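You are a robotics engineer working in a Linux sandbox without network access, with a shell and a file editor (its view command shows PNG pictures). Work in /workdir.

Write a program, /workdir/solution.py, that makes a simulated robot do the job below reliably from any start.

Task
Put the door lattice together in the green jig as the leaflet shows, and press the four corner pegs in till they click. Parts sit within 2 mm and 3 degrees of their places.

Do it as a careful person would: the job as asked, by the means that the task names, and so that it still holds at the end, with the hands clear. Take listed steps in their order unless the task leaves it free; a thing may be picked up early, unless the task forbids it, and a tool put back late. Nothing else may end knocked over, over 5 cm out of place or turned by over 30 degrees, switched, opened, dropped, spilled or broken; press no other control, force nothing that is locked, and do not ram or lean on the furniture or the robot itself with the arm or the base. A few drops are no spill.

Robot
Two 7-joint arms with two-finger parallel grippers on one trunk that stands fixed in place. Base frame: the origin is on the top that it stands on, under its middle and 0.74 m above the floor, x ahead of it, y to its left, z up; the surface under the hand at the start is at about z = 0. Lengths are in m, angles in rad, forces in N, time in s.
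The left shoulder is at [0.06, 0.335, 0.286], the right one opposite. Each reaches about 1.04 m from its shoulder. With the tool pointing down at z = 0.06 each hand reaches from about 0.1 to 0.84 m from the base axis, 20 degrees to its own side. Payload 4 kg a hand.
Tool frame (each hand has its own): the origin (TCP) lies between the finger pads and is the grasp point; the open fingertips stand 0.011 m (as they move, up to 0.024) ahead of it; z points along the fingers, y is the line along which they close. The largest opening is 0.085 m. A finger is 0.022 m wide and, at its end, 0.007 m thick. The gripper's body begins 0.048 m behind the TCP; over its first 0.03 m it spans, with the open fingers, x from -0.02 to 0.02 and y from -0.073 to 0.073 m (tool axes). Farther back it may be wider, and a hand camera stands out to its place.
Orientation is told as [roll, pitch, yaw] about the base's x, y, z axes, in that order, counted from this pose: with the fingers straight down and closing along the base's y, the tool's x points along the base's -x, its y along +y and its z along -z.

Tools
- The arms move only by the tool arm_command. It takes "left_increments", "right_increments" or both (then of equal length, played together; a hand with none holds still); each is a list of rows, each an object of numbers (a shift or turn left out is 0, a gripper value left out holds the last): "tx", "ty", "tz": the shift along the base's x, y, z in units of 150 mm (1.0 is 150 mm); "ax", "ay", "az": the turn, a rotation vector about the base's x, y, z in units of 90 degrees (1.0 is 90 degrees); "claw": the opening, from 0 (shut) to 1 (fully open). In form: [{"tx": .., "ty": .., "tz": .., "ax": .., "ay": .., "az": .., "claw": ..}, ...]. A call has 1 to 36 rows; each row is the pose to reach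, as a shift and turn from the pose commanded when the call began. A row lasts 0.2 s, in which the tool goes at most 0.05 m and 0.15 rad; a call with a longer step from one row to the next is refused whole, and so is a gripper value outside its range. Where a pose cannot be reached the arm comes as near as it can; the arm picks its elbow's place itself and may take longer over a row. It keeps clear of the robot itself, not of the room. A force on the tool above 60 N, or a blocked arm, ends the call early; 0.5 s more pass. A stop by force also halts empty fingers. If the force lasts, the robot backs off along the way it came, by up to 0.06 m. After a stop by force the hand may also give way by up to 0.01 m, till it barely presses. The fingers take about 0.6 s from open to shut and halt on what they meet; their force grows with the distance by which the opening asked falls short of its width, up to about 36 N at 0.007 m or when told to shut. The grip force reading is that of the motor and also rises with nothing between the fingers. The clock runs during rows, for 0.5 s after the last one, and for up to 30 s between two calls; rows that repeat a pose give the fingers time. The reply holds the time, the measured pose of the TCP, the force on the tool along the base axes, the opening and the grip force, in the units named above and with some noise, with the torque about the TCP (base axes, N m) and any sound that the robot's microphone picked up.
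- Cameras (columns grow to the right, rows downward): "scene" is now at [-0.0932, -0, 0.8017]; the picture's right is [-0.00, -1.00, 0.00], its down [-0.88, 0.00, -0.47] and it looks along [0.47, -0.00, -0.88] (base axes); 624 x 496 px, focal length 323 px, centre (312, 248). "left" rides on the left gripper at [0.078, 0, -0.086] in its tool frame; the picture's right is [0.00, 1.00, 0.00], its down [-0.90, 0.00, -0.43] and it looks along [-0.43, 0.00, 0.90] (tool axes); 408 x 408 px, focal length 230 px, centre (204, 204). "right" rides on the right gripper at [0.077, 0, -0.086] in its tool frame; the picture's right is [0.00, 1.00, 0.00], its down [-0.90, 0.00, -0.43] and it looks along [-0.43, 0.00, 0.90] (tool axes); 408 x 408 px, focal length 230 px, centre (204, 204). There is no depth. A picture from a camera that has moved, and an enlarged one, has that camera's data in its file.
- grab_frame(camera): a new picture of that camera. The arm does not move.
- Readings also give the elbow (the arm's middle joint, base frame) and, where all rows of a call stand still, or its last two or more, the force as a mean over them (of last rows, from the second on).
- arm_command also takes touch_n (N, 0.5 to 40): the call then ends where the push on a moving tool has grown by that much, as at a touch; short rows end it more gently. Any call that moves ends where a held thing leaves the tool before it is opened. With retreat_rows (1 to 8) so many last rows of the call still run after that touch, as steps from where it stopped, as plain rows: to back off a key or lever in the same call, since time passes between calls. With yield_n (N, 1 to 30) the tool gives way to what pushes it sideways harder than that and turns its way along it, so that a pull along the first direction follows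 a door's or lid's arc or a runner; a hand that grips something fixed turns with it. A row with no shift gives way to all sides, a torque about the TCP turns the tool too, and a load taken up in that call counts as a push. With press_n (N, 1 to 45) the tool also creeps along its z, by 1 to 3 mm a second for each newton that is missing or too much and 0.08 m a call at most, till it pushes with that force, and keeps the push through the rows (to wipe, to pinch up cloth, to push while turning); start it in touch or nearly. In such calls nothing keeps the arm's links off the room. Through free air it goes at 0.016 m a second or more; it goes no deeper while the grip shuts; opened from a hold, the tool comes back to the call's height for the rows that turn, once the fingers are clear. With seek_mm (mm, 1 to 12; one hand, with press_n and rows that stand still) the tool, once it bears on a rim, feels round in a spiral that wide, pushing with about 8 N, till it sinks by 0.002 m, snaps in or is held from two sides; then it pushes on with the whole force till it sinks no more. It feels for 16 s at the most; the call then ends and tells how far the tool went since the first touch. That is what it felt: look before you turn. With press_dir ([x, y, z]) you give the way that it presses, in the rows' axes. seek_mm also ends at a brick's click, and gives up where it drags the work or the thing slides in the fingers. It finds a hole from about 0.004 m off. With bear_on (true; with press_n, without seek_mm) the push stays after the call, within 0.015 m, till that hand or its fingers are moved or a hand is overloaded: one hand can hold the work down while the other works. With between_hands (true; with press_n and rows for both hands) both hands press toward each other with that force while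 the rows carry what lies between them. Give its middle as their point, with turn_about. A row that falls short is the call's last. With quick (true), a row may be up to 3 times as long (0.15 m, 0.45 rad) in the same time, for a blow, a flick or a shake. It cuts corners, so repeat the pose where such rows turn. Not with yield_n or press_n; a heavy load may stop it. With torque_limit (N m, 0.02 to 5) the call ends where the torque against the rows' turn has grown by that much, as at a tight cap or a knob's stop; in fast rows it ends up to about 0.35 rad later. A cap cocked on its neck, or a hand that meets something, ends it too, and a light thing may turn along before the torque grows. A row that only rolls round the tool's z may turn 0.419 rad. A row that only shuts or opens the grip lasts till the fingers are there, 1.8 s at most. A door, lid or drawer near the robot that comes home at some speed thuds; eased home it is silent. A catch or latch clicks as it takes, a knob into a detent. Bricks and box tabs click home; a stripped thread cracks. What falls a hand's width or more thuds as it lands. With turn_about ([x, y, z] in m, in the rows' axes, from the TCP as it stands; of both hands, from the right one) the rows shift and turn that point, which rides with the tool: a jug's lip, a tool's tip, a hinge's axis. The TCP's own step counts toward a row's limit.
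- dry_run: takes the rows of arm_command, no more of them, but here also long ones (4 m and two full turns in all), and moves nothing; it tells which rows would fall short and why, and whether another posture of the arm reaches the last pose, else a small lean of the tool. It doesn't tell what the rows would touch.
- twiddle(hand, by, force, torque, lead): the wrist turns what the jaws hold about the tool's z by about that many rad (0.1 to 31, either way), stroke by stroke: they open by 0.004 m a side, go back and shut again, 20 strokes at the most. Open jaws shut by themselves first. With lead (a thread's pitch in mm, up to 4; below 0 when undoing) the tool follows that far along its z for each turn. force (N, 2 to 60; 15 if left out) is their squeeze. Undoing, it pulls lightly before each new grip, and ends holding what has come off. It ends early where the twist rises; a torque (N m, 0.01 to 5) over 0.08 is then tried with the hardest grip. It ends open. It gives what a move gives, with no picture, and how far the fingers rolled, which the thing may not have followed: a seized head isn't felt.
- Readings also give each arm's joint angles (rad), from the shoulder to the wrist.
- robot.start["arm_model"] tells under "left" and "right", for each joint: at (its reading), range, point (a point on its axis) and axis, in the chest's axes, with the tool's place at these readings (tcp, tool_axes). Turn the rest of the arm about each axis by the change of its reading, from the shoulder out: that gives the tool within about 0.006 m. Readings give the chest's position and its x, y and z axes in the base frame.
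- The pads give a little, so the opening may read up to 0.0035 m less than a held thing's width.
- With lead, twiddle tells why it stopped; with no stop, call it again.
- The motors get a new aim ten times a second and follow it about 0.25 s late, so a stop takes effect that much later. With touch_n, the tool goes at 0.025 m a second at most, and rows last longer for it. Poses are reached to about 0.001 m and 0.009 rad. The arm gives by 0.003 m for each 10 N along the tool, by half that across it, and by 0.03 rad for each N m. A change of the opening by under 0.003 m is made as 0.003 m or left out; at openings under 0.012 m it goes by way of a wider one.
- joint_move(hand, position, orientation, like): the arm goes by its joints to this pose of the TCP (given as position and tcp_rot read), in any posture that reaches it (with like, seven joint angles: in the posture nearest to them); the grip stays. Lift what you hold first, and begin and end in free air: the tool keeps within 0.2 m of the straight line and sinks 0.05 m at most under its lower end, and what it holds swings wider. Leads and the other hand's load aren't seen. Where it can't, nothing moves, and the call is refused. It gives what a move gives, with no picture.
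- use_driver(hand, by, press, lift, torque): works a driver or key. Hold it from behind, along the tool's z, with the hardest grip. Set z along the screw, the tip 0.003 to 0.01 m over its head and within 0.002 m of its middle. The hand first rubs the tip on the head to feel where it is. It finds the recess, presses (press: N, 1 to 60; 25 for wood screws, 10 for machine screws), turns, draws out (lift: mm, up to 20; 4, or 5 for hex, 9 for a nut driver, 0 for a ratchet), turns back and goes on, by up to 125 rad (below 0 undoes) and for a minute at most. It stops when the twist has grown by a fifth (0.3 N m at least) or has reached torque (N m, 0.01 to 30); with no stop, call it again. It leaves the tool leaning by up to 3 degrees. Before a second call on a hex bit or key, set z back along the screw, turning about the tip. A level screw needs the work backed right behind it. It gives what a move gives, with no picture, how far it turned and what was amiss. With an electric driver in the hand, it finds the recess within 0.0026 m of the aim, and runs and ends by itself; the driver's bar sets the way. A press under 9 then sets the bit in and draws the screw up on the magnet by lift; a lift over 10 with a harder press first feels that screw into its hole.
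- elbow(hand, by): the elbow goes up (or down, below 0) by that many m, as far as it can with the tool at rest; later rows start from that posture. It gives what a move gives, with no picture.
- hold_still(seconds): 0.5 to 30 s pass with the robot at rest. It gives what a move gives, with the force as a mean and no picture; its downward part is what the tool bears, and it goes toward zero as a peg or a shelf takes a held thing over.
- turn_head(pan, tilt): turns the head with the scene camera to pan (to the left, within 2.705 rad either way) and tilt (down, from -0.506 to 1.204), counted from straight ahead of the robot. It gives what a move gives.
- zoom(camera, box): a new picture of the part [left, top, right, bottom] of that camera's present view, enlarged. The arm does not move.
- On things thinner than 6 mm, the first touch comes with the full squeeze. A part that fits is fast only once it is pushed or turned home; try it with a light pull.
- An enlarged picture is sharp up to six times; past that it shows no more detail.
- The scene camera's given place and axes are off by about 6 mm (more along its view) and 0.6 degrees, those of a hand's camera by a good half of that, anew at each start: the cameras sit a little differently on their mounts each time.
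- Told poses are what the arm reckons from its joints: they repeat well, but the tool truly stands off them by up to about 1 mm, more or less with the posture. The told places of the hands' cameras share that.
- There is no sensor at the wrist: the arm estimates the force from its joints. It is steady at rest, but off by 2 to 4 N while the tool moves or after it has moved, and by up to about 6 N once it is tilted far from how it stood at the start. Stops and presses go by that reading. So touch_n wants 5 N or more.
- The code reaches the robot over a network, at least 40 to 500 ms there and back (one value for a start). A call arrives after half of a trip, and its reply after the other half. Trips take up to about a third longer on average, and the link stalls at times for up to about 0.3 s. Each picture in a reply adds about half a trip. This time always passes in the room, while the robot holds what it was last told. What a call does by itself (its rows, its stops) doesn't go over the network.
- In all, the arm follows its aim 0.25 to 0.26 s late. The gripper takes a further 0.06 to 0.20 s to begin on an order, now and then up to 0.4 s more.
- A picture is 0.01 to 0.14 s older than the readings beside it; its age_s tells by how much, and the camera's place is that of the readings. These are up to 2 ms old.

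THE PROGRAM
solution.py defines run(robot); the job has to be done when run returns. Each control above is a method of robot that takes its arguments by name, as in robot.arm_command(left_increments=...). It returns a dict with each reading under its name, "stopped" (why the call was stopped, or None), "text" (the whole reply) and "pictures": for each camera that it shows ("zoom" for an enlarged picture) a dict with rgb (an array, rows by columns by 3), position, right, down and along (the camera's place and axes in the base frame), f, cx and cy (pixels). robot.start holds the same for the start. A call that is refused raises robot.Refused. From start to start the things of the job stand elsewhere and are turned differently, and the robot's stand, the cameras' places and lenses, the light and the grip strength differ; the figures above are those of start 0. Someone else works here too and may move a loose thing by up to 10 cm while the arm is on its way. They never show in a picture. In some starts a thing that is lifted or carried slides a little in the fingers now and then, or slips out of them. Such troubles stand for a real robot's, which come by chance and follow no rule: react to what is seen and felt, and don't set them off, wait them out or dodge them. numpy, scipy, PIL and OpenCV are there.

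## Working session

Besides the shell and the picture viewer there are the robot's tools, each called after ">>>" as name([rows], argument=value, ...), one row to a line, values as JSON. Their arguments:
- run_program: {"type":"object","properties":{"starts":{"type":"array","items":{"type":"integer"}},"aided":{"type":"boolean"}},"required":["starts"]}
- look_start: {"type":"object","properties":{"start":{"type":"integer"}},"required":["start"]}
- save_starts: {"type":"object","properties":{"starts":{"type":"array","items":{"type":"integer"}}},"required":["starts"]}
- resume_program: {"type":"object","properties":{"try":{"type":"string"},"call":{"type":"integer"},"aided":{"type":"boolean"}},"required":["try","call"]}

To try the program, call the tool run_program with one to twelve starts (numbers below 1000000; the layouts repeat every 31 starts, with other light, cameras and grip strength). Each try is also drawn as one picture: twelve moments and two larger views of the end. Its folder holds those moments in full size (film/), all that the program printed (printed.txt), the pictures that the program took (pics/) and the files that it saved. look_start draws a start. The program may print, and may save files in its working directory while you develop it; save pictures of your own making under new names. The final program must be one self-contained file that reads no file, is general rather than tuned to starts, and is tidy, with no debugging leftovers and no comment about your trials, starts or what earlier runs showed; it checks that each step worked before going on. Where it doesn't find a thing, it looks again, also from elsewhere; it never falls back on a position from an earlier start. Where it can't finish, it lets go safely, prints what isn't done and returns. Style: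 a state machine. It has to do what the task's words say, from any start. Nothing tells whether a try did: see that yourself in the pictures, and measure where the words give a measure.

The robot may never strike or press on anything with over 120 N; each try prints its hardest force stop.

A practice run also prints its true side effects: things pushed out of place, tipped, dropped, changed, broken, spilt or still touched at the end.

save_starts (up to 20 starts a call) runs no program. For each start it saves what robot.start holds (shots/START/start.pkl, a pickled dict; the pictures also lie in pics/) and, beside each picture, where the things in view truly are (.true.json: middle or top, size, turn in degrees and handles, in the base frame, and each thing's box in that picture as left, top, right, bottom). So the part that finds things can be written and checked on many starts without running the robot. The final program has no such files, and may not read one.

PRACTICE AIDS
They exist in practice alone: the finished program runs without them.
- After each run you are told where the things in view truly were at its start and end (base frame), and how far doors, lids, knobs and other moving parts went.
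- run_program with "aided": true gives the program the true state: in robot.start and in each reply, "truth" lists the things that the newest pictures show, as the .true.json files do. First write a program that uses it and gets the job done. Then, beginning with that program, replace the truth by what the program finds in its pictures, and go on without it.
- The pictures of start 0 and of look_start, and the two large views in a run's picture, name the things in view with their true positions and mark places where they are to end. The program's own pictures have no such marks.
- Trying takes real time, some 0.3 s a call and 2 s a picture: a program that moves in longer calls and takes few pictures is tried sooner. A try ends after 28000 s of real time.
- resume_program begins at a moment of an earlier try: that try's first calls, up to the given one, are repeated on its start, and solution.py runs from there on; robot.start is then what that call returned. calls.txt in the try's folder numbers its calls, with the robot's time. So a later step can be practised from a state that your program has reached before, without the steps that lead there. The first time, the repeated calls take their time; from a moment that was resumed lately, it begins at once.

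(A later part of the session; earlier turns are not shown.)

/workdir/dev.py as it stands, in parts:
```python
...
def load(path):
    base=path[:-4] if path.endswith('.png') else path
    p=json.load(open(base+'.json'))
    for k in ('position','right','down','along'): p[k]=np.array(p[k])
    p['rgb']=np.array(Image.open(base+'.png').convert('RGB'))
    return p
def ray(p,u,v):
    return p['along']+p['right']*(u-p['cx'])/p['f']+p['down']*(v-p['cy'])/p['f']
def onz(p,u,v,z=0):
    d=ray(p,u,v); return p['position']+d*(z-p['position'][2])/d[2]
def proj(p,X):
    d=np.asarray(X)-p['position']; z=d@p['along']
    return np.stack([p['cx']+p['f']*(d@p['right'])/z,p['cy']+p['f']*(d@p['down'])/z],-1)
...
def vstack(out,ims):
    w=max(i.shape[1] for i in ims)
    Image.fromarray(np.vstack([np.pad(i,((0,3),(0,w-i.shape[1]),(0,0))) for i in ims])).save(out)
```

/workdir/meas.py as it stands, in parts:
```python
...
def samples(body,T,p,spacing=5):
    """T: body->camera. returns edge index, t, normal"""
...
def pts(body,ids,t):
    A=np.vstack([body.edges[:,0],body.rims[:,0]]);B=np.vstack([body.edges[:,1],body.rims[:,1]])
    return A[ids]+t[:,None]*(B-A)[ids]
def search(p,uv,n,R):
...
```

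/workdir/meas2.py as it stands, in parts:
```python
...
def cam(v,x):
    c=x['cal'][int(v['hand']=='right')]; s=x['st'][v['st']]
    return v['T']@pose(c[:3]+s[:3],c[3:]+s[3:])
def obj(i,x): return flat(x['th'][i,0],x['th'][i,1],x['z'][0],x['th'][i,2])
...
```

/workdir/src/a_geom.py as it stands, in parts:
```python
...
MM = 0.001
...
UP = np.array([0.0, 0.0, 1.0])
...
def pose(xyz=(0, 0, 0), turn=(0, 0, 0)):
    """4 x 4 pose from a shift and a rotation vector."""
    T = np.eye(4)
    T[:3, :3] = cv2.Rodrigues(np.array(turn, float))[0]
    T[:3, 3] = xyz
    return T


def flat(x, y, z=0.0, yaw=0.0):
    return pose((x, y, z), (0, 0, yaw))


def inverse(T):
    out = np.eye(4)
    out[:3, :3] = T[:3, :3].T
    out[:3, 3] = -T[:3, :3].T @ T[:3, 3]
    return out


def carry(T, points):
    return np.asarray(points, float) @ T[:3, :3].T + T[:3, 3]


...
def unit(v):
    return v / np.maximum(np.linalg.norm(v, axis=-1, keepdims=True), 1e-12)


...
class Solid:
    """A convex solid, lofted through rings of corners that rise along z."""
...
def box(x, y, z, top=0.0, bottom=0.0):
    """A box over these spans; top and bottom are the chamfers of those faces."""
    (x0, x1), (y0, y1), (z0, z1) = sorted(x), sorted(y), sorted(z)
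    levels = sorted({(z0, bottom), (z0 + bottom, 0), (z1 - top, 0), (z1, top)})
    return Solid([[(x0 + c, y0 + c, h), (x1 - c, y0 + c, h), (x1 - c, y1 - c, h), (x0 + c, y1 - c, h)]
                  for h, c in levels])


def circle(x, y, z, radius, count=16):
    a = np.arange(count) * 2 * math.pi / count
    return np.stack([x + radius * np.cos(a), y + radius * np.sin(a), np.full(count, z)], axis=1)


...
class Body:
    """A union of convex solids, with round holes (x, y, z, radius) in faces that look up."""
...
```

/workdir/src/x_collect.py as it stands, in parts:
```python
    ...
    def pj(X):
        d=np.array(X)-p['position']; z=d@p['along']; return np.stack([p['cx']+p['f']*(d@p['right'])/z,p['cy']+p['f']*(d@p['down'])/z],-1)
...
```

>>> run_program(starts=[1,2,3,4,5,6,7,8], aided=true)

```text
start 1: the program ran to its end; ended at 102 s after 44 calls; force stops 0; side effects: none; picture: runs/007_start1/film.png
truly, at the start (base frame, m): 
truly, at the end (base frame, m): 
None [-1.344, 0.113, 0.122, 1.899, -0.014, 1.131, 1.471] [-1.45  0.12  0.    1.9   0.    1.13  1.45]
None [-1.347, 0.113, 0.124, 1.899, -0.019, 1.133, 1.48] [-1.45  0.11  0.    1.9  -0.    1.13  1.45]
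jig [ 0.34175939 -0.01300394  0.012     ]
left [ 0.342 -0.013  0.22 ] miss 0.0007 None [0.318, 0.552, -0.878, 1.623, 0.452, 1.18, 1.497] [0.88 0.4  0.   1.64 0.   1.1  1.91]
left [0.332 0.015 0.2  ] miss 0.0005 None [0.229, 0.255, -0.604, 2.075, -0.007, 0.538, 0.435] [ 0.74  0.2   0.    2.09 -0.3   0.56  0.72]
left [ 0.342 -0.013  0.22 ] miss 0.0007 None [0.799, 0.41, -0.119, 1.635, 0.054, 1.107, -1.279] [ 0.88  0.4   0.    1.64  0.    1.1  -1.23]
left [ 0.332 -0.03   0.12 ] miss 0.0004 None [0.501, 0.656, -0.649, 1.749, 0.485, 0.904, 0.742] [ 0.92  0.55  0.    1.77 -0.    0.82  1.17]
left [0.34 0.33 0.17] miss 0.0006 None [-0.309, -0.007, -0.295, 2.433, -0.021, 0.452, 0.033] [-0.   -0.01  0.    2.44 -0.    0.45  0.  ]
left [0.36 0.45 0.2 ] miss 0.0010 None [-0.599, 0.269, 0.0, 1.962, -0.253, 1.072, 2.304] [-0.59  0.27  0.    1.96 -0.25  1.07  2.3 ]
left [0.36 0.25 0.3 ] miss 0.0007 None [-0.419, -0.182, -0.571, 2.047, -0.124, 0.988, 0.077] [ 0.29 -0.16  0.    2.06  0.04  0.98 -0.13]
left [0.1  0.66 0.26] miss 0.0009 None [-1.14, 0.112, 0.349, 1.908, -0.042, 1.131, 1.506] [-1.45  0.12  0.    1.9   0.    1.13  1.45]
right [ 0.342 -0.013  0.22 ] miss 0.0006 None [0.246, 0.51, -0.892, 1.689, 0.431, 1.15, 1.534] [0.84 0.36 0.   1.71 0.   1.07 1.95]
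right [ 0.332 -0.041  0.2  ] miss 0.0008 None [0.122, 0.22, -0.642, 2.122, -0.063, 0.536, 0.543] [ 0.68  0.16  0.    2.14 -0.34  0.56  0.81]
right [ 0.342 -0.013  0.22 ] miss 0.0009 None [0.716, 0.372, -0.178, 1.696, 0.079, 1.084, -1.262] [ 0.84  0.36  0.    1.71 -0.    1.07 -1.19]
right [0.332 0.004 0.12 ] miss 0.0007 None [0.428, 0.63, -0.686, 1.819, 0.506, 0.878, 0.74] [ 0.89  0.52  0.    1.84 -0.    0.79  1.21]
right [ 0.34 -0.33  0.17] miss 0.0005 None [-0.363, -0.007, -0.346, 2.431, -0.024, 0.454, 0.037] [ 0.   -0.01  0.    2.44  0.    0.45 -0.  ]
right [ 0.36 -0.45  0.2 ] miss 0.0011 None [-0.641, 0.269, -0.056, 1.963, -0.239, 1.061, 2.285] [-0.59  0.27  0.    1.96 -0.25  1.07  2.3 ]
right [ 0.36 -0.25  0.3 ] miss 0.0009 None [-0.457, -0.185, -0.592, 2.047, -0.14, 0.99, 0.103] [ 0.29 -0.16  0.    2.06  0.04  0.98 -0.13]
right [ 0.1  -0.66  0.26] miss 0.0009 None [-1.166, 0.113, 0.319, 1.904, -0.037, 1.134, 1.492] [-1.45  0.11  0.    1.9  -0.    1.13  1.45]

start 2: the program ran to its end; ended at 95 s after 44 calls; force stops 0; side effects: none; picture: runs/007_start2/film.png
truly, at the start (base frame, m): 
truly, at the end (base frame, m): 
None [-1.435, 0.113, 0.019, 1.897, 0.0, 1.133, 1.454] [-1.45  0.12  0.    1.9   0.    1.13  1.45]
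None [-1.382, 0.112, 0.086, 1.902, -0.014, 1.127, 1.473] [-1.45  0.11  0.    1.9  -0.    1.13  1.45]
jig [0.28667613 0.07880383 0.012     ]
left [0.287 0.079 0.22 ] miss 0.0009 None [0.037, 0.321, -1.002, 1.948, 0.312, 1.037, 1.614] [ 0.84  0.18  0.    1.97 -0.    1.    1.96]
left [0.276 0.107 0.2  ] miss 0.0012 None [-0.244, -0.005, -0.812, 2.33, -0.41, 0.571, 0.977] [ 0.6  -0.02  0.    2.35 -0.38  0.56  0.93]
left [0.287 0.079 0.22 ] miss 0.0010 None [0.34, 0.225, -0.592, 1.953, 0.15, 1.007, -1.351] [ 0.84  0.18  0.    1.97 -0.    1.   -1.18]
left [0.277 0.062 0.12 ] miss 0.0006 None [0.19, 0.59, -0.993, 2.084, 0.682, 0.838, 0.499] [0.89 0.37 0.   2.11 0.   0.66 1.2 ]
left [0.34 0.33 0.17] miss 0.0007 None [-0.977, 0.019, -0.96, 2.419, 0.021, 0.449, 0.003] [-0.   -0.01  0.    2.44 -0.    0.45  0.  ]
left [0.36 0.45 0.2 ] miss 0.0010 None [-1.138, 0.356, -0.703, 1.941, -0.012, 1.04, 2.035] [-0.59  0.27  0.    1.96 -0.25  1.07  2.3 ]
left [0.36 0.25 0.3 ] miss 0.0007 None [-0.997, -0.312, -0.927, 2.044, -0.363, 1.049, 0.38] [ 0.29 -0.16  0.    2.06  0.04  0.98 -0.13]
left [0.1  0.66 0.26] miss 0.0008 None [-1.702, 0.122, -0.279, 1.894, 0.04, 1.126, 1.403] [-1.45  0.12  0.    1.9   0.    1.13  1.45]
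right [0.287 0.079 0.22 ] miss 0.0006 None [0.536, 0.602, -0.866, 1.545, 0.48, 1.218, 1.306] [ 1.06  0.45  0.    1.56 -0.    1.13  1.73]
right [0.276 0.051 0.2  ] miss 0.0006 None [0.567, 0.274, -0.522, 2.037, 0.145, 0.522, 0.066] [ 1.    0.23  0.    2.05 -0.15  0.53  0.34]
right [0.287 0.079 0.22 ] miss 0.0008 None [1.004, 0.459, -0.079, 1.555, 0.031, 1.134, -1.436] [ 1.06  0.45  0.    1.56 -0.    1.13 -1.41]
right [0.277 0.096 0.12 ] miss 0.0003 None [0.71, 0.696, -0.623, 1.656, 0.478, 0.946, 0.588] [1.1  0.6  0.   1.67 0.   0.87 1.  ]
right [ 0.34 -0.33  0.17] miss 0.0004 None [-0.227, -0.01, -0.22, 2.438, -0.009, 0.45, 0.014] [ 0.   -0.01  0.    2.44  0.    0.45 -0.  ]
right [ 0.36 -0.45  0.2 ] miss 0.0009 None [-0.524, 0.272, 0.086, 1.958, -0.269, 1.084, 2.325] [-0.59  0.27  0.    1.96 -0.25  1.07  2.29]
right [ 0.36 -0.25  0.3 ] miss 0.0007 None [-0.335, -0.175, -0.513, 2.047, -0.091, 0.983, 0.031] [ 0.29 -0.16  0.    2.06  0.04  0.98 -0.13]
right [ 0.1  -0.66  0.26] miss 0.0011 None [-1.079, 0.117, 0.424, 1.904, -0.051, 1.138, 1.522] [-1.45  0.11  0.    1.9  -0.    1.13  1.45]

start 3: the program ran to its end; ended at 89 s after 44 calls; force stops 0; side effects: none; picture: runs/007_start3/film.png
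truly, at the start (base frame, m): 
truly, at the end (base frame, m): 
None [-1.351, 0.112, 0.12, 1.901, -0.019, 1.127, 1.478] [-1.45  0.11  0.    1.9   0.    1.13  1.45]
None [-1.464, 0.113, -0.005, 1.899, -0.003, 1.129, 1.456] [-1.45  0.11  0.    1.9   0.    1.13  1.45]
jig [0.32722321 0.05395726 0.012     ]
left [0.327 0.054 0.22 ] miss 0.0011 None [0.133, 0.428, -0.929, 1.81, 0.386, 1.101, 1.597] [0.8  0.27 0.   1.83 0.   1.03 1.99]
left [0.317 0.082 0.2  ] miss 0.0010 None [-0.061, 0.138, -0.714, 2.213, -0.19, 0.539, 0.735] [ 0.59  0.09  0.    2.23 -0.38  0.57  0.93]
left [0.327 0.054 0.22 ] miss 0.0005 None [0.532, 0.298, -0.34, 1.824, 0.115, 1.04, -1.267] [ 0.8   0.27  0.    1.83  0.    1.03 -1.15]
left [0.317 0.037 0.12 ] miss 0.0011 None [0.283, 0.599, -0.815, 1.95, 0.574, 0.845, 0.689] [0.85 0.45 0.   1.97 0.   0.72 1.25]
left [0.34 0.33 0.17] miss 0.0009 None [-0.574, 0.003, -0.562, 2.419, -0.002, 0.463, 0.012] [-0.   -0.01  0.    2.44 -0.    0.45  0.  ]
left [0.36 0.45 0.2 ] miss 0.0007 None [-0.867, 0.293, -0.34, 1.951, -0.152, 1.051, 2.194] [-0.59  0.27  0.    1.96 -0.25  1.07  2.3 ]
left [0.36 0.25 0.3 ] miss 0.0007 None [-0.724, -0.225, -0.792, 2.042, -0.216, 1.005, 0.187] [ 0.29 -0.16  0.    2.06  0.04  0.98 -0.13]
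left [0.1  0.66 0.26] miss 0.0004 None [-1.461, 0.117, -0.007, 1.895, 0.0, 1.133, 1.457] [-1.45  0.11  0.    1.9   0.    1.13  1.45]
right [0.327 0.054 0.22 ] miss 0.0005 None [0.443, 0.602, -0.85, 1.539, 0.471, 1.22, 1.424] [ 0.96  0.45  0.    1.56 -0.    1.13  1.83]
right [0.317 0.026 0.2  ] miss 0.0007 None [0.417, 0.284, -0.548, 2.028, 0.101, 0.532, 0.225] [ 0.86  0.24  0.    2.04 -0.24  0.55  0.55]
right [0.327 0.054 0.22 ] miss 0.0007 None [0.906, 0.452, -0.077, 1.566, 0.035, 1.121, -1.339] [ 0.96  0.45  0.    1.56 -0.    1.13 -1.31]
right [0.317 0.071 0.12 ] miss 0.0006 None [0.627, 0.684, -0.597, 1.667, 0.466, 0.932, 0.693] [1.   0.6  0.   1.68 0.   0.87 1.1 ]
right [ 0.34 -0.33  0.17] miss 0.0011 None [-0.218, -0.01, -0.218, 2.436, 0.002, 0.45, 0.003] [ 0.   -0.01  0.    2.44 -0.    0.45  0.  ]
right [ 0.36 -0.45  0.2 ] miss 0.0003 None [-0.559, 0.269, 0.04, 1.962, -0.255, 1.075, 2.307] [-0.59  0.27  0.    1.96 -0.25  1.07  2.3 ]
right [ 0.36 -0.25  0.3 ] miss 0.0005 None [-0.396, -0.178, -0.553, 2.049, -0.113, 0.983, 0.065] [ 0.29 -0.16  0.    2.06  0.04  0.98 -0.13]
right [ 0.1  -0.66  0.26] miss 0.0011 None [-1.124, 0.117, 0.374, 1.902, -0.052, 1.14, 1.513] [-1.45  0.11  0.    1.9   0.    1.13  1.45]

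start 4: the program ran to its end; ended at 108 s after 44 calls; force stops 0; side effects: none; picture: runs/007_start4/film.png
truly, at the start (base frame, m): 
truly, at the end (base frame, m): 
None [-1.421, 0.113, 0.037, 1.899, -0.005, 1.127, 1.463] [-1.45  0.11  0.    1.9   0.    1.13  1.45]
None [-1.431, 0.112, 0.03, 1.901, -0.005, 1.127, 1.463] [-1.45  0.11  0.    1.9  -0.    1.13  1.45]
jig [0.35449526 0.04778416 0.012     ]
left [0.354 0.048 0.22 ] miss 0.0004 None [0.141, 0.473, -0.894, 1.74, 0.405, 1.126, 1.63] [0.76 0.33 0.   1.76 0.   1.06 2.03]
left [0.344 0.076 0.2  ] miss 0.0013 None [-0.037, 0.197, -0.67, 2.147, -0.148, 0.559, 0.735] [ 0.56  0.14  0.    2.17 -0.39  0.59  0.97]
left [0.354 0.048 0.22 ] miss 0.0008 None [0.593, 0.34, -0.223, 1.752, 0.082, 1.061, -1.19] [ 0.76  0.33  0.    1.76  0.    1.06 -1.11]
left [0.344 0.03  0.12 ] miss 0.0004 None [0.316, 0.606, -0.717, 1.88, 0.518, 0.85, 0.796] [0.81 0.49 0.   1.9  0.   0.76 1.29]
left [0.34 0.33 0.17] miss 0.0006 None [-0.431, -0.003, -0.414, 2.435, -0.024, 0.447, 0.04] [ 0.   -0.01  0.    2.44  0.    0.45 -0.  ]
left [0.36 0.45 0.2 ] miss 0.0008 None [-0.693, 0.272, -0.124, 1.957, -0.215, 1.063, 2.262] [-0.59  0.27  0.    1.96 -0.25  1.07  2.29]
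left [0.36 0.25 0.3 ] miss 0.0008 None [-0.565, -0.195, -0.684, 2.042, -0.159, 0.997, 0.122] [ 0.29 -0.16  0.    2.06  0.04  0.98 -0.13]
left [0.1  0.66 0.26] miss 0.0010 None [-1.25, 0.115, 0.237, 1.901, -0.037, 1.134, 1.496] [-1.45  0.11  0.    1.9   0.    1.13  1.45]
right [0.354 0.048 0.22 ] miss 0.0006 None [0.41, 0.623, -0.836, 1.497, 0.475, 1.237, 1.484] [ 0.91  0.48  0.    1.52 -0.    1.14  1.89]
right [0.344 0.02  0.2  ] miss 0.0008 None [0.36, 0.318, -0.534, 1.979, 0.059, 0.562, 0.328] [ 0.79  0.27  0.    2.   -0.27  0.58  0.64]
right [0.354 0.048 0.22 ] miss 0.0008 None [0.881, 0.482, -0.038, 1.515, 0.019, 1.154, -1.269] [ 0.91  0.48  0.    1.52 -0.    1.14 -1.26]
right [0.344 0.065 0.12 ] miss 0.0006 None [0.578, 0.707, -0.592, 1.621, 0.454, 0.956, 0.768] [ 0.95  0.62  0.    1.64 -0.    0.88  1.15]
right [ 0.34 -0.33  0.17] miss 0.0016 None [-0.232, -0.01, -0.229, 2.431, -0.002, 0.463, 0.007] [-0.   -0.01  0.    2.44 -0.    0.45  0.  ]
right [ 0.36 -0.45  0.2 ] miss 0.0010 None [-0.538, 0.272, 0.075, 1.958, -0.271, 1.082, 2.33] [-0.59  0.27  0.    1.96 -0.25  1.07  2.3 ]
right [ 0.36 -0.25  0.3 ] miss 0.0003 None [-0.337, -0.171, -0.508, 2.047, -0.098, 0.984, 0.042] [ 0.29 -0.16  0.    2.06  0.04  0.98 -0.13]
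right [ 0.1  -0.66  0.26] miss 0.0002 None [-1.079, 0.113, 0.421, 1.908, -0.051, 1.131, 1.52] [-1.45  0.11  0.    1.9  -0.    1.13  1.45]

start 5: the program ran to its end; ended at 103 s after 44 calls; force stops 0; side effects: none; picture: runs/007_start5/film.png
truly, at the start (base frame, m): 
truly, at the end (base frame, m): 
None [-1.401, 0.112, 0.063, 1.899, -0.012, 1.129, 1.468] [-1.45  0.11  0.    1.9   0.    1.13  1.45]
None [-1.442, 0.117, 0.017, 1.895, -0.005, 1.134, 1.461] [-1.45  0.11  0.    1.9  -0.    1.13  1.45]
jig [0.33669952 0.06577798 0.012     ]
left [0.337 0.066 0.22 ] miss 0.0011 None [0.089, 0.419, -0.923, 1.82, 0.377, 1.089, 1.646] [0.76 0.27 0.   1.84 0.   1.03 2.03]
left [0.326 0.094 0.2  ] miss 0.0016 None [-0.117, 0.138, -0.714, 2.208, -0.215, 0.557, 0.815] [ 0.53  0.09  0.    2.23 -0.4   0.59  1.  ]
left [0.337 0.066 0.22 ] miss 0.0008 None [0.492, 0.295, -0.34, 1.833, 0.112, 1.031, -1.225] [ 0.76  0.27  0.    1.84 -0.    1.03 -1.11]
left [0.327 0.048 0.12 ] miss 0.0008 None [0.246, 0.592, -0.813, 1.96, 0.579, 0.838, 0.71] [0.81 0.44 0.   1.98 0.   0.72 1.28]
left [0.34 0.33 0.17] miss 0.0006 None [-0.574, -0.002, -0.557, 2.431, -0.016, 0.447, 0.035] [-0.   -0.01  0.    2.44 -0.    0.45  0.  ]
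left [0.36 0.45 0.2 ] miss 0.0005 None [-0.88, 0.295, -0.36, 1.948, -0.143, 1.052, 2.18] [-0.59  0.27  0.    1.96 -0.25  1.07  2.3 ]
left [0.36 0.25 0.3 ] miss 0.0006 None [-0.738, -0.225, -0.799, 2.04, -0.22, 1.009, 0.202] [ 0.29 -0.16  0.    2.06  0.04  0.98 -0.13]
left [0.1  0.66 0.26] miss 0.0008 None [-1.452, 0.119, 0.005, 1.894, -0.003, 1.134, 1.454] [-1.45  0.11  0.    1.9   0.    1.13  1.45]
right [0.337 0.066 0.22 ] miss 0.0006 None [0.461, 0.627, -0.841, 1.492, 0.483, 1.234, 1.428] [0.96 0.48 0.   1.51 0.   1.15 1.83]
right [0.326 0.038 0.2  ] miss 0.0008 None [0.431, 0.318, -0.529, 1.983, 0.087, 0.548, 0.246] [ 0.86  0.27  0.    1.99 -0.23  0.56  0.54]
right [0.337 0.066 0.22 ] miss 0.0009 None [0.932, 0.492, -0.037, 1.497, 0.016, 1.161, -1.318] [ 0.96  0.48  0.    1.51  0.    1.15 -1.31]
right [0.327 0.083 0.12 ] miss 0.0006 None [0.63, 0.714, -0.593, 1.606, 0.457, 0.963, 0.719] [ 1.    0.63  0.    1.62 -0.    0.89  1.1 ]
right [ 0.34 -0.33  0.17] miss 0.0006 None [-0.22, -0.005, -0.209, 2.431, -0.016, 0.459, 0.026] [ 0.   -0.01  0.    2.44  0.    0.45 -0.  ]
right [ 0.36 -0.45  0.2 ] miss 0.0006 None [-0.522, 0.267, 0.094, 1.963, -0.276, 1.082, 2.335] [-0.59  0.27  0.    1.96 -0.25  1.07  2.3 ]
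right [ 0.36 -0.25  0.3 ] miss 0.0005 None [-0.316, -0.171, -0.497, 2.047, -0.089, 0.983, 0.03] [ 0.29 -0.16  0.    2.06  0.04  0.98 -0.13]
right [ 0.1  -0.66  0.26] miss 0.0004 None [-1.065, 0.113, 0.438, 1.906, -0.054, 1.134, 1.524] [-1.45  0.11  0.    1.9  -0.    1.13  1.45]

start 6: the program ran to its end; ended at 77 s after 50 calls; force stops 0; side effects: none; picture: runs/007_start6/film.png
truly, at the start (base frame, m): 
truly, at the end (base frame, m): 
None [-1.403, 0.113, 0.058, 1.899, -0.007, 1.129, 1.464] [-1.45  0.12  0.    1.9   0.    1.13  1.45]
None [-1.408, 0.115, 0.054, 1.897, -0.009, 1.133, 1.464] [-1.45  0.11  0.    1.9  -0.    1.13  1.45]
jig [1.36701039 0.27272196 0.012     ]
left [1.367 0.273 0.22 ] miss 1.0501 None [-0.883, 1.192, -0.133, 0.019, 0.136, 1.923, 1.918] [ 0.04  1.39  0.    0.   -0.    1.75  2.75]
left [1.357 0.301 0.2  ] miss 1.0248 None [-0.887, 1.176, -0.138, 0.056, 0.131, 1.899, 1.922] [-0.06  1.41  0.    0.   -0.33  1.62  1.24]
left [1.367 0.273 0.22 ] miss 1.0449 None [-0.881, 1.162, -0.136, 0.096, 0.133, 1.869, 1.904] [ 0.04  1.39  0.    0.   -0.    1.75 -0.39]
left [1.357 0.255 0.12 ] miss 1.0440 None [-0.904, 1.089, -0.147, 0.522, 0.133, 1.518, 1.868] [ 0.06  1.46  0.    0.   -0.    1.68  2.04]
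left [0.34 0.33 0.17] miss 0.0006 None [-0.257, -0.009, -0.246, 2.438, -0.012, 0.45, 0.026] [-0.   -0.01  0.    2.44 -0.    0.45  0.  ]
left [0.36 0.45 0.2 ] miss 0.0009 None [-0.548, 0.269, 0.052, 1.958, -0.26, 1.079, 2.314] [-0.59  0.27  0.    1.96 -0.25  1.07  2.3 ]
left [0.36 0.25 0.3 ] miss 0.0005 None [-0.346, -0.175, -0.517, 2.049, -0.099, 0.983, 0.045] [ 0.29 -0.16  0.    2.06  0.04  0.98 -0.13]
left [0.1  0.66 0.26] miss 0.0008 None [-1.087, 0.113, 0.414, 1.909, -0.052, 1.131, 1.515] [-1.45  0.12  0.    1.9   0.    1.13  1.45]
right [1.367 0.273 0.22 ] miss 1.2969 None [-0.759, 0.738, -0.157, 0.979, 0.11, 1.421, 1.658] [0.43 1.4  0.   0.   0.   1.74 2.36]
right [1.357 0.245 0.2  ] miss 0.9151 None [-0.209, 0.874, -0.185, 0.766, 0.049, 1.47, 1.176] [ 0.36  1.42  0.    0.   -0.26  1.49  0.85]
right [1.367 0.273 0.22 ] miss 0.8801 None [-0.096, 1.215, -0.133, 0.023, 0.045, 1.852, 1.037] [ 0.43  1.4   0.    0.    0.    1.74 -0.78]
right [1.357 0.29  0.12 ] miss 0.8904 None [-0.094, 1.216, -0.133, 0.021, 0.045, 1.848, 1.04] [ 0.45  1.47  0.    0.   -0.    1.67  1.65]
right [ 0.34 -0.33  0.17] miss 0.0006 None [-0.087, -0.014, -0.08, 2.44, -0.003, 0.452, 0.01] [ 0.   -0.01  0.    2.44  0.    0.45 -0.  ]
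right [ 0.36 -0.45  0.2 ] miss 0.0009 None [-0.412, 0.271, 0.225, 1.965, -0.307, 1.091, 2.374] [-0.59  0.27  0.    1.96 -0.25  1.07  2.3 ]
right [ 0.36 -0.25  0.3 ] miss 0.0006 None [-0.18, -0.164, -0.379, 2.051, -0.068, 0.981, 0.0] [ 0.29 -0.16  0.    2.06  0.04  0.98 -0.13]
right [ 0.1  -0.66  0.26] miss 0.0006 None [-0.958, 0.113, 0.55, 1.913, -0.059, 1.133, 1.532] [-1.45  0.11  0.    1.9  -0.    1.13  1.45]

start 7: the program ran to its end; ended at 91 s after 44 calls; force stops 0; side effects: none; picture: runs/007_start7/film.png
truly, at the start (base frame, m): 
truly, at the end (base frame, m): 
None [-1.368, 0.112, 0.098, 1.901, -0.014, 1.131, 1.475] [-1.45  0.11  0.    1.9   0.    1.13  1.45]
None [-1.496, 0.115, -0.042, 1.895, 0.002, 1.131, 1.449] [-1.45  0.11  0.    1.9   0.    1.13  1.45]
jig [0.35910577 0.06735887 0.012     ]
left [0.359 0.067 0.22 ] miss 0.0011 None [0.082, 0.454, -0.908, 1.772, 0.398, 1.115, 1.669] [ 0.72  0.3   0.    1.79 -0.    1.05  2.07]
left [0.349 0.096 0.2  ] miss 0.0012 None [-0.122, 0.183, -0.693, 2.166, -0.178, 0.564, 0.82] [ 0.49  0.13  0.    2.18 -0.41  0.61  1.05]
left [0.359 0.067 0.22 ] miss 0.0007 None [0.511, 0.318, -0.267, 1.791, 0.091, 1.038, -1.159] [ 0.72  0.3   0.    1.79  0.    1.05 -1.07]
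left [0.349 0.05  0.12 ] miss 0.0006 None [0.255, 0.592, -0.742, 1.916, 0.534, 0.838, 0.81] [ 0.77  0.47  0.    1.93 -0.    0.74  1.33]
left [0.34 0.33 0.17] miss 0.0003 None [-0.471, -0.002, -0.454, 2.429, -0.016, 0.45, 0.03] [-0.   -0.01  0.    2.44 -0.    0.45  0.  ]
left [0.36 0.45 0.2 ] miss 0.0007 None [-0.761, 0.279, -0.204, 1.96, -0.197, 1.054, 2.243] [-0.59  0.27  0.    1.96 -0.25  1.07  2.3 ]
left [0.36 0.25 0.3 ] miss 0.0003 None [-0.578, -0.195, -0.688, 2.042, -0.168, 0.997, 0.133] [ 0.29 -0.16  0.    2.06  0.04  0.98 -0.13]
left [0.1  0.66 0.26] miss 0.0005 None [-1.253, 0.113, 0.225, 1.901, -0.028, 1.136, 1.487] [-1.45  0.11  0.    1.9   0.    1.13  1.45]
right [0.359 0.067 0.22 ] miss 0.0007 None [0.452, 0.66, -0.833, 1.436, 0.497, 1.264, 1.464] [ 0.93  0.52  0.    1.45 -0.    1.17  1.87]
right [0.349 0.039 0.2  ] miss 0.0006 None [0.414, 0.347, -0.518, 1.939, 0.103, 0.562, 0.271] [ 0.82  0.3   0.    1.95 -0.25  0.59  0.59]
right [0.359 0.067 0.22 ] miss 0.0012 None [0.911, 0.518, -0.017, 1.449, 0.007, 1.175, -1.278] [ 0.93  0.52  0.    1.45 -0.    1.17 -1.27]
right [0.349 0.085 0.12 ] miss 0.0007 None [0.63, 0.731, -0.557, 1.553, 0.44, 0.986, 0.775] [0.96 0.65 0.   1.57 0.   0.92 1.13]
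right [ 0.34 -0.33  0.17] miss 0.0009 None [-0.19, -0.014, -0.178, 2.44, -0.016, 0.449, 0.031] [ 0.   -0.01  0.    2.44  0.    0.45 -0.  ]
right [ 0.36 -0.45  0.2 ] miss 0.0007 None [-0.499, 0.265, 0.12, 1.969, -0.283, 1.077, 2.342] [-0.59  0.27  0.    1.96 -0.25  1.07  2.3 ]
right [ 0.36 -0.25  0.3 ] miss 0.0007 None [-0.291, -0.166, -0.471, 2.046, -0.087, 0.986, 0.028] [ 0.29 -0.16  0.    2.06  0.04  0.98 -0.13]
right [ 0.1  -0.66  0.26] miss 0.0008 None [-1.047, 0.115, 0.463, 1.908, -0.061, 1.136, 1.527] [-1.45  0.11  0.    1.9   0.    1.13  1.45]

start 8: the program ran to its end; ended at 96 s after 44 calls; force stops 0; side effects: none; picture: runs/007_start8/film.png
truly, at the start (base frame, m): 
truly, at the end (base frame, m): 
None [-1.354, 0.11, 0.113, 1.904, -0.014, 1.127, 1.47] [-1.45  0.11  0.    1.9   0.    1.13  1.45]
None [-1.475, 0.115, -0.021, 1.897, 0.0, 1.129, 1.454] [-1.45  0.11  0.    1.9   0.    1.13  1.45]
jig [0.33102386 0.0529711  0.012     ]
left [0.331 0.053 0.22 ] miss 0.0005 None [0.129, 0.436, -0.93, 1.798, 0.393, 1.108, 1.6] [ 0.8   0.28  0.    1.82 -0.    1.04  2.  ]
left [0.321 0.081 0.2  ] miss 0.0006 None [-0.08, 0.145, -0.724, 2.211, -0.199, 0.534, 0.756] [ 0.59  0.09  0.    2.23 -0.39  0.57  0.94]
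left [0.331 0.053 0.22 ] miss 0.0004 None [0.538, 0.307, -0.328, 1.812, 0.112, 1.045, -1.253] [ 0.8   0.28  0.    1.82 -0.    1.04 -1.14]
left [0.321 0.036 0.12 ] miss 0.0007 None [0.297, 0.595, -0.789, 1.943, 0.565, 0.84, 0.705] [0.85 0.45 0.   1.96 0.   0.73 1.25]
left [0.34 0.33 0.17] miss 0.0010 None [-0.545, 0.005, -0.524, 2.421, -0.021, 0.459, 0.038] [-0.   -0.01  0.    2.44 -0.    0.45  0.  ]
left [0.36 0.45 0.2 ] miss 0.0013 None [-0.853, 0.286, -0.312, 1.957, -0.169, 1.051, 2.208] [-0.59  0.27  0.    1.96 -0.25  1.07  2.3 ]
left [0.36 0.25 0.3 ] miss 0.0004 None [-0.691, -0.216, -0.764, 2.042, -0.208, 1.002, 0.185] [ 0.29 -0.16  0.    2.06  0.04  0.98 -0.13]
left [0.1  0.66 0.26] miss 0.0006 None [-1.436, 0.117, 0.019, 1.895, 0.002, 1.131, 1.454] [-1.45  0.11  0.    1.9   0.    1.13  1.45]
right [0.331 0.053 0.22 ] miss 0.0005 None [0.435, 0.606, -0.855, 1.534, 0.475, 1.223, 1.424] [0.95 0.46 0.   1.56 0.   1.13 1.84]
right [0.321 0.025 0.2  ] miss 0.0007 None [0.405, 0.29, -0.545, 2.018, 0.08, 0.543, 0.257] [ 0.85  0.24  0.    2.03 -0.24  0.55  0.56]
right [0.331 0.053 0.22 ] miss 0.0006 None [0.913, 0.459, -0.065, 1.553, 0.037, 1.133, -1.33] [ 0.95  0.46  0.    1.56  0.    1.13 -1.3 ]
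right [0.321 0.07  0.12 ] miss 0.0007 None [0.614, 0.693, -0.609, 1.658, 0.476, 0.942, 0.696] [ 0.99  0.6   0.    1.67 -0.    0.87  1.1 ]
right [ 0.34 -0.33  0.17] miss 0.0006 None [-0.243, -0.009, -0.225, 2.435, -0.028, 0.454, 0.044] [ 0.   -0.01  0.    2.44  0.    0.45 -0.  ]
right [ 0.36 -0.45  0.2 ] miss 0.0010 None [-0.539, 0.264, 0.07, 1.967, -0.272, 1.073, 2.328] [-0.59  0.27  0.    1.96 -0.25  1.07  2.29]
right [ 0.36 -0.25  0.3 ] miss 0.0004 None [-0.351, -0.169, -0.518, 2.046, -0.103, 0.988, 0.051] [ 0.29 -0.16  0.    2.06  0.04  0.98 -0.13]
right [ 0.1  -0.66  0.26] miss 0.0006 None [-1.091, 0.113, 0.412, 1.908, -0.054, 1.133, 1.525] [-1.45  0.11  0.    1.9   0.    1.13  1.45]
```

```bash
cd /workdir; ls runs/007_start3/pics/*.png | xargs -n1 basename | tr '\n' ' '; python3 - <<'EOF'
from dev import *
import glob
ims=[]
for s in range(1,9):
    Z=[load(f) for f in sorted(glob.glob(f'runs/007_start{s}/pics/*zoom.png'))[:6]]
    A,B=np.meshgrid(np.arange(0.7,-0.7,-0.0015),np.arange(0.66,0,-0.0015)); X=np.stack([B,A,A*0+0.009],-1)
    out=np.zeros(A.shape+(3,),np.uint8)
    for p in Z:
        uv=(proj(p,X)-.5).astype(np.float32); m=(uv[...,0]>0)&(uv[...,0]<623)&(uv[...,1]>0)&(uv[...,1]<495)
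        out[m]=cv2.remap(p['rgb'],uv[...,0],uv[...,1],cv2.INTER_LINEAR)[m]
    ims.append((255*np.clip(out*1.4/255,0,1)**0.9).astype(np.uint8))
Image.fromarray(np.vstack([np.hstack(ims[i:i+2]) for i in range(0,8,2)])).save('pics/a.png')
print([round(p['f']) for p in Z])
EOF
```

```text
000_left.png 000_right.png 000_scene.png 005_scene.png 006_zoom.png 007_zoom.png 008_zoom.png 009_zoom.png 010_zoom.png 011_zoom.png 014_left.png 016_left.png 019_left.png 022_left.png 025_left.png 027_left.png 030_left.png 031_zoom.png 032_zoom.png 036_right.png 038_right.png 041_right.png 044_right.png 047_right.png 049_right.png 052_right.png 053_zoom.png 054_zoom.png [942, 978, 942, 1109, 1148, 1110]
```

View /workdir/pics/a.png

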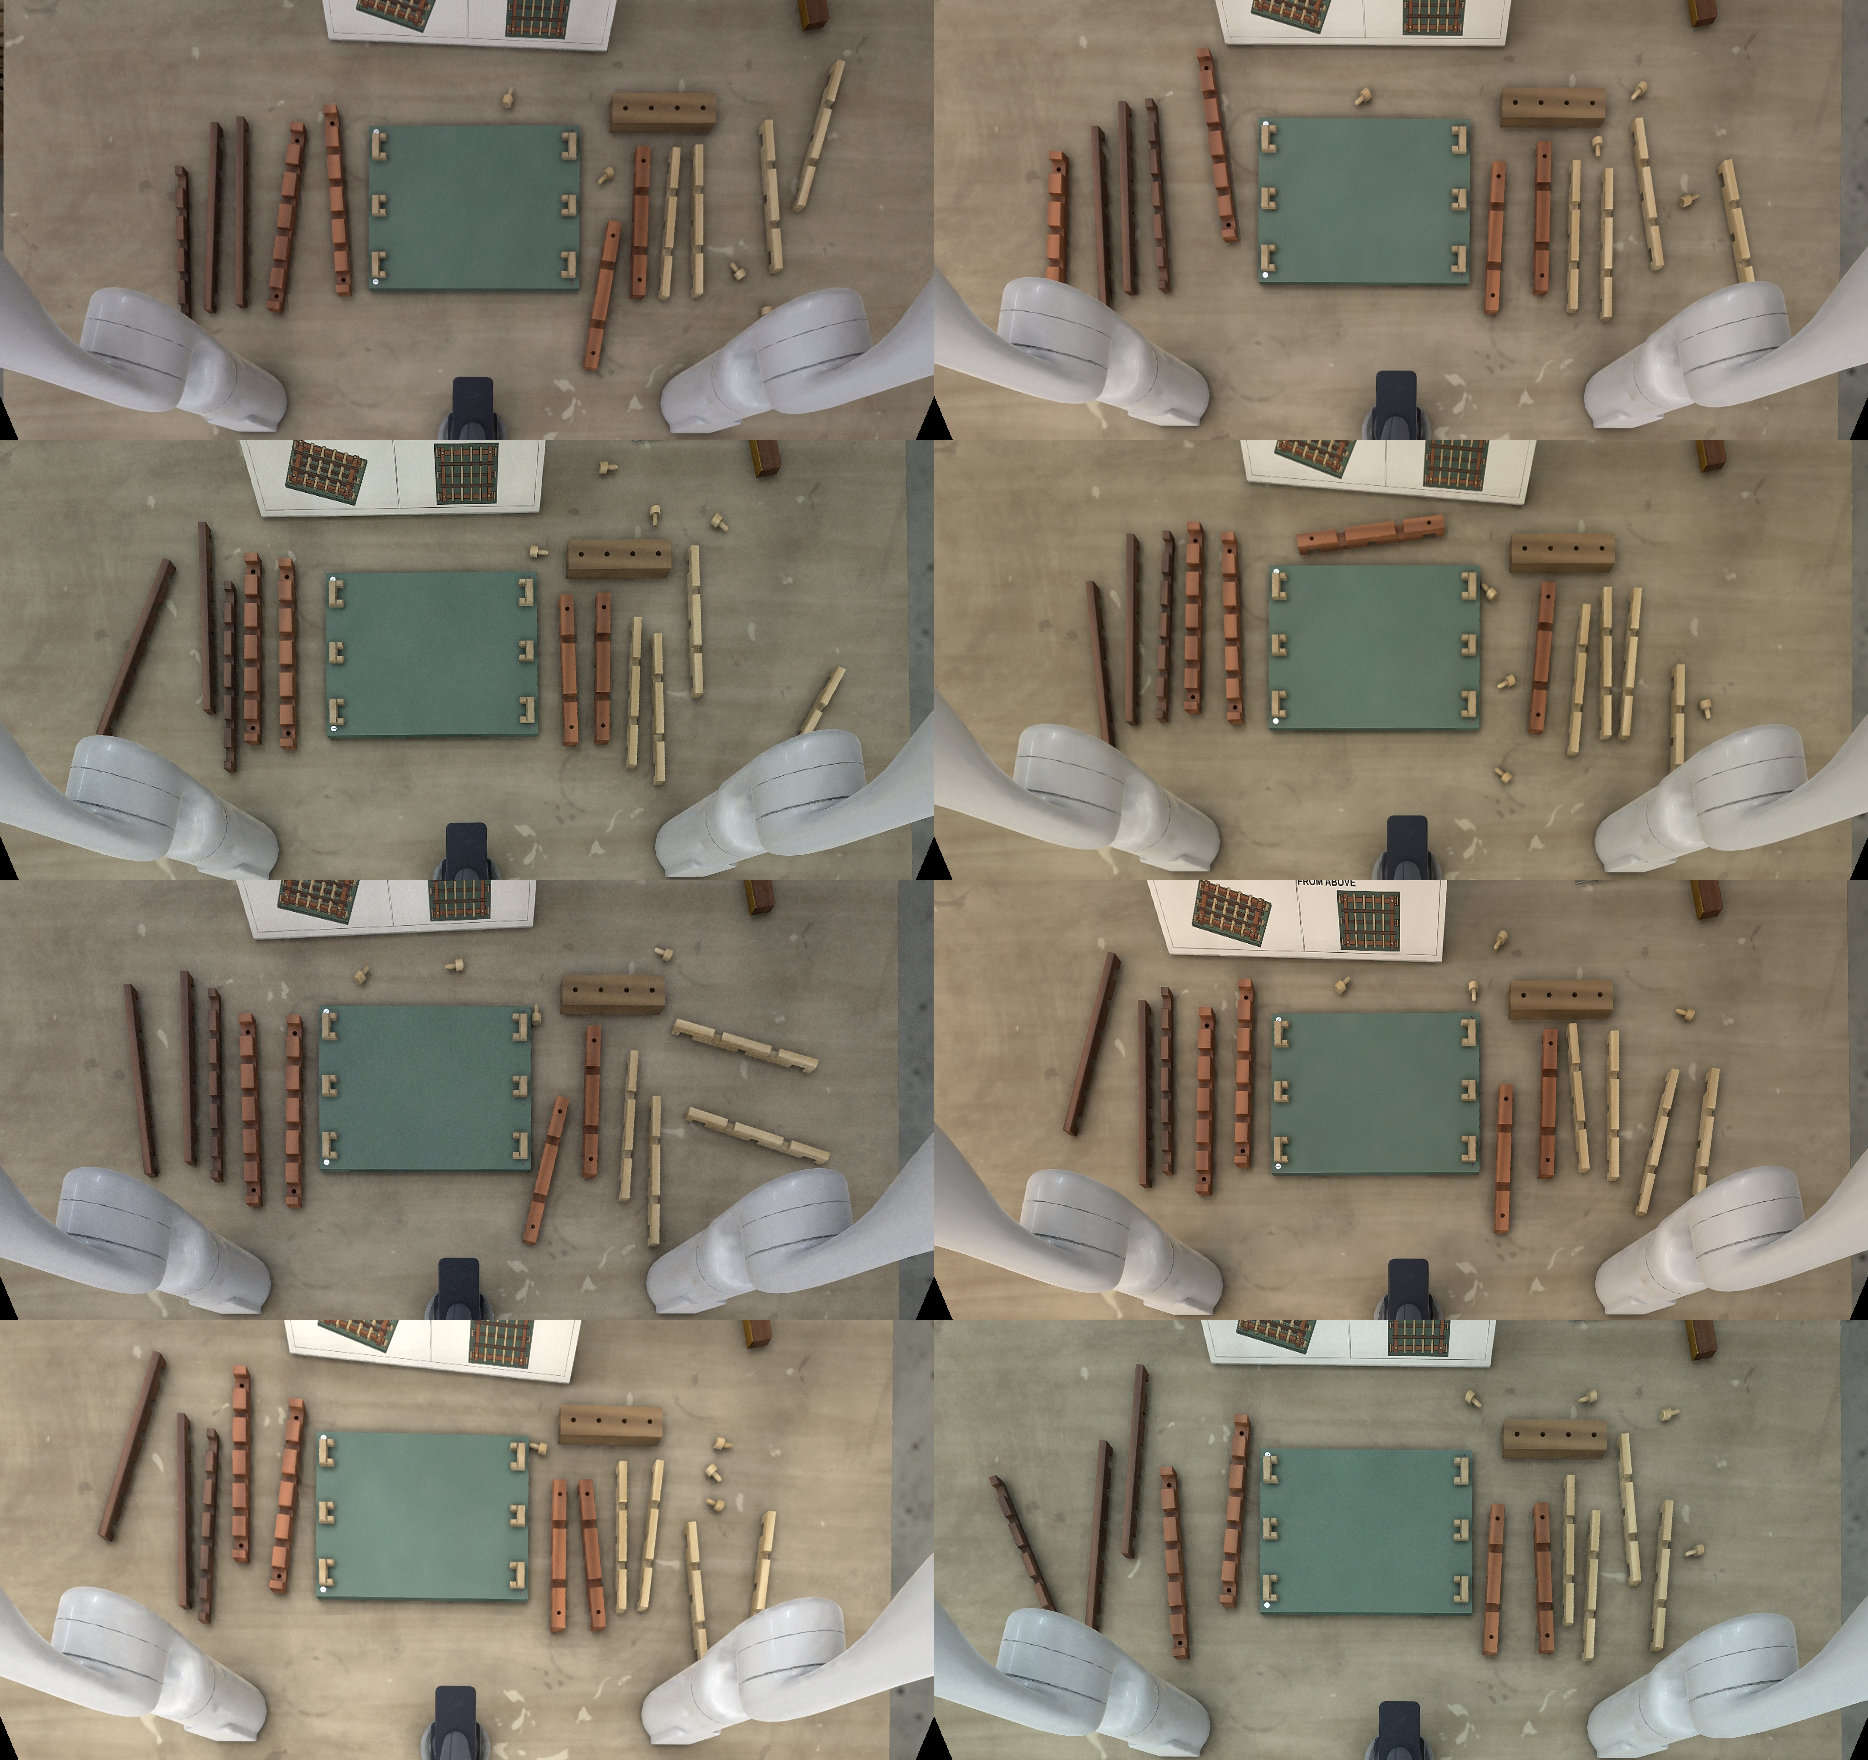

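```bash
cd /workdir && cat > meas3.py <<'EOF'
from meas2 import *
X0=pickle.load(open('meas.pkl','rb'))
def get(n): return [v for v in V if n in v['name']][0]
def generic(mk,d0,poses,uses,sig_d=1.0,Rs=(4,3,2,1,0.6,0.4,0.3)):
    d=np.array(d0,float); P=[p.copy() for p in poses]
    for it,Rmm in enumerate(Rs):
        B=mk(d*MM); M=[]
        for i,v in uses:
            T=inverse(cam(v,X0))@P[i]; ids,t,uv,n=samples(B,T,v,4)
            q,ok=search(v,uv,n,max(2,round(Rmm*MM*v['f']/T[2,3]))); M.append((i,v,ids[ok],t[ok],q[ok],n[ok]))
        def f(a):
            B=mk((d+a[:len(d)])*MM); r=[]
            for i,v,ids,t,q,n in M:
                e=a[len(d)+6*i:][:6]; T=inverse(cam(v,X0))@P[i]@pose(e[:3]*MM,e[3:]*0.02)
                r.append(((pj(v,carry(T,pts(B,ids,t)))-q)*n).sum(1))
            return np.r_[np.concatenate(r),a[:len(d)]/(sig_d if it>1 else .01),a[len(d):]/5]
        s=least_squares(f,np.zeros(len(d)+6*len(P)),loss='soft_l1',f_scale=0.5,diff_step=None); a=s.x
        d+=a[:len(d)]
        for i in range(len(P)): e=a[len(d)+6*i:][:6]; P[i]=P[i]@pose(e[:3]*MM,e[3:]*0.02)
    print(d,np.median(abs(s.fun)),len(s.fun))
    for p in P: print(p[:3,3]*1000,p[:3,2],p[:3,0])
    return d,P
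# peg: origin under the head, z toward the head's top
mk=lambda d:Body([Solid([circle(0,0,z,r,32) for z,r in [(0,d[1]),(d[0]-d[2],d[1]),(d[0],d[1]-d[2])]]),Solid([circle(0,0,z,r,32) for z,r in [(-d[3],d[6]),(-d[3]+d[5],d[4]),(0,d[4])]])])
from dev import onz
def pegpose(v,head,tip):
    C=cam(v,X0); q=dict(v,position=C[:3,3],right=C[:3,0],down=C[:3,1],along=C[:3,2])
    a=onz(q,*head,0.008); b=onz(q,*tip,0.005); z=unit(a-b); x=unit(np.cross(UP,z)); T=pose(a); T[:3,:3]=np.stack([x,np.cross(z,x),z],1); return T
a,b,c=get('004_start0/pics/045'),get('004_start0/pics/046'),get('004_start0/pics/049')
Z=[v for v in V if '005_start' in v['name'] and 'zoom' in v['name']]
P=[pegpose(a,(248,243),(268,45)),pegpose(b,(203,243),(56,202)),pegpose(c,(236,290),(385,370))]
generic(mk,[12,7.5,1.3,19,3.2,4,1.9],P,[(0,a),(1,b),(2,c),(0,get('004_start0/pics/044')),(1,get('004_start0/pics/044')),(2,get('004_start0/pics/048')),(2,get('004_start0/pics/053')),(0,get('004_start0/pics/003'))]+[(0,v) for v in Z if v['st']>=Z[-1]['st']-1 and v['f']>1300][::2])
mk=lambda d:Body([box((-d[0],d[0]),(-d[1],d[1]),(0,d[2]))],[(k*d[3],0,d[2],d[4]) for k in(-1.5,-.5,.5,1.5)])
d,P=generic(mk,[75,20,28,38,3.3],[flat(0.488,-0.225,0,np.pi/2)],[(0,get('004_start0/pics/'+n)) for n in('041','048','050','053')],3,Rs=(8,6,5,4,3,2,1,1))
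print('block in jig',carry(inverse(obj(0,X0)),P[0][:3,3]))
EOF
python3 meas3.py; python3 - <<'EOF'
import sys; sys.path.insert(0,'/workdir')
from dev import *
np.set_printoptions(precision=3,suppress=True)
p=load('runs/003_start0/pics/002_zoom.png')
A,B=onz(p,64,474),onz(p,587,447)
e=(B-A)/np.linalg.norm(B-A)
for P,uv in((A,(-5,48)),(B,(604,22))):
    d=ray(p,*uv); t=((P-p['position'])@e)/(d@e); Q=p['position']+t*d; print(P,Q,Q-P)
print(np.linalg.norm(B-A))
EOF
```

```text
[11.051  7.157  1.576 16.14   3.077  3.111  1.693] 0.5237166169390601 1214
[531.747  70.594   7.543] [-0.078 -0.997 -0.014] [ 0.912 -0.077  0.403]
[515.722  25.049   9.96 ] [ 0.951 -0.254  0.174] [0.103 0.795 0.597]
[ 488.008 -139.605    7.987] [-0.891  0.454  0.021] [-0.332 -0.682  0.651]
[75.84  21.94  21.382 37.999  3.822] 0.2312066726800585 642
[ 491.26  -230.165    0.555] [-0.001  0.001  1.   ] [-0.002  1.    -0.001]
block in jig [-0.281 -0.14   0.   ]
[0.574 0.266 0.   ] [0.743 0.278 0.246] [0.168 0.011 0.246]
[ 0.602 -0.152  0.   ] [ 0.759 -0.141  0.254] [0.157 0.01  0.254]
0.41912849931409296
```

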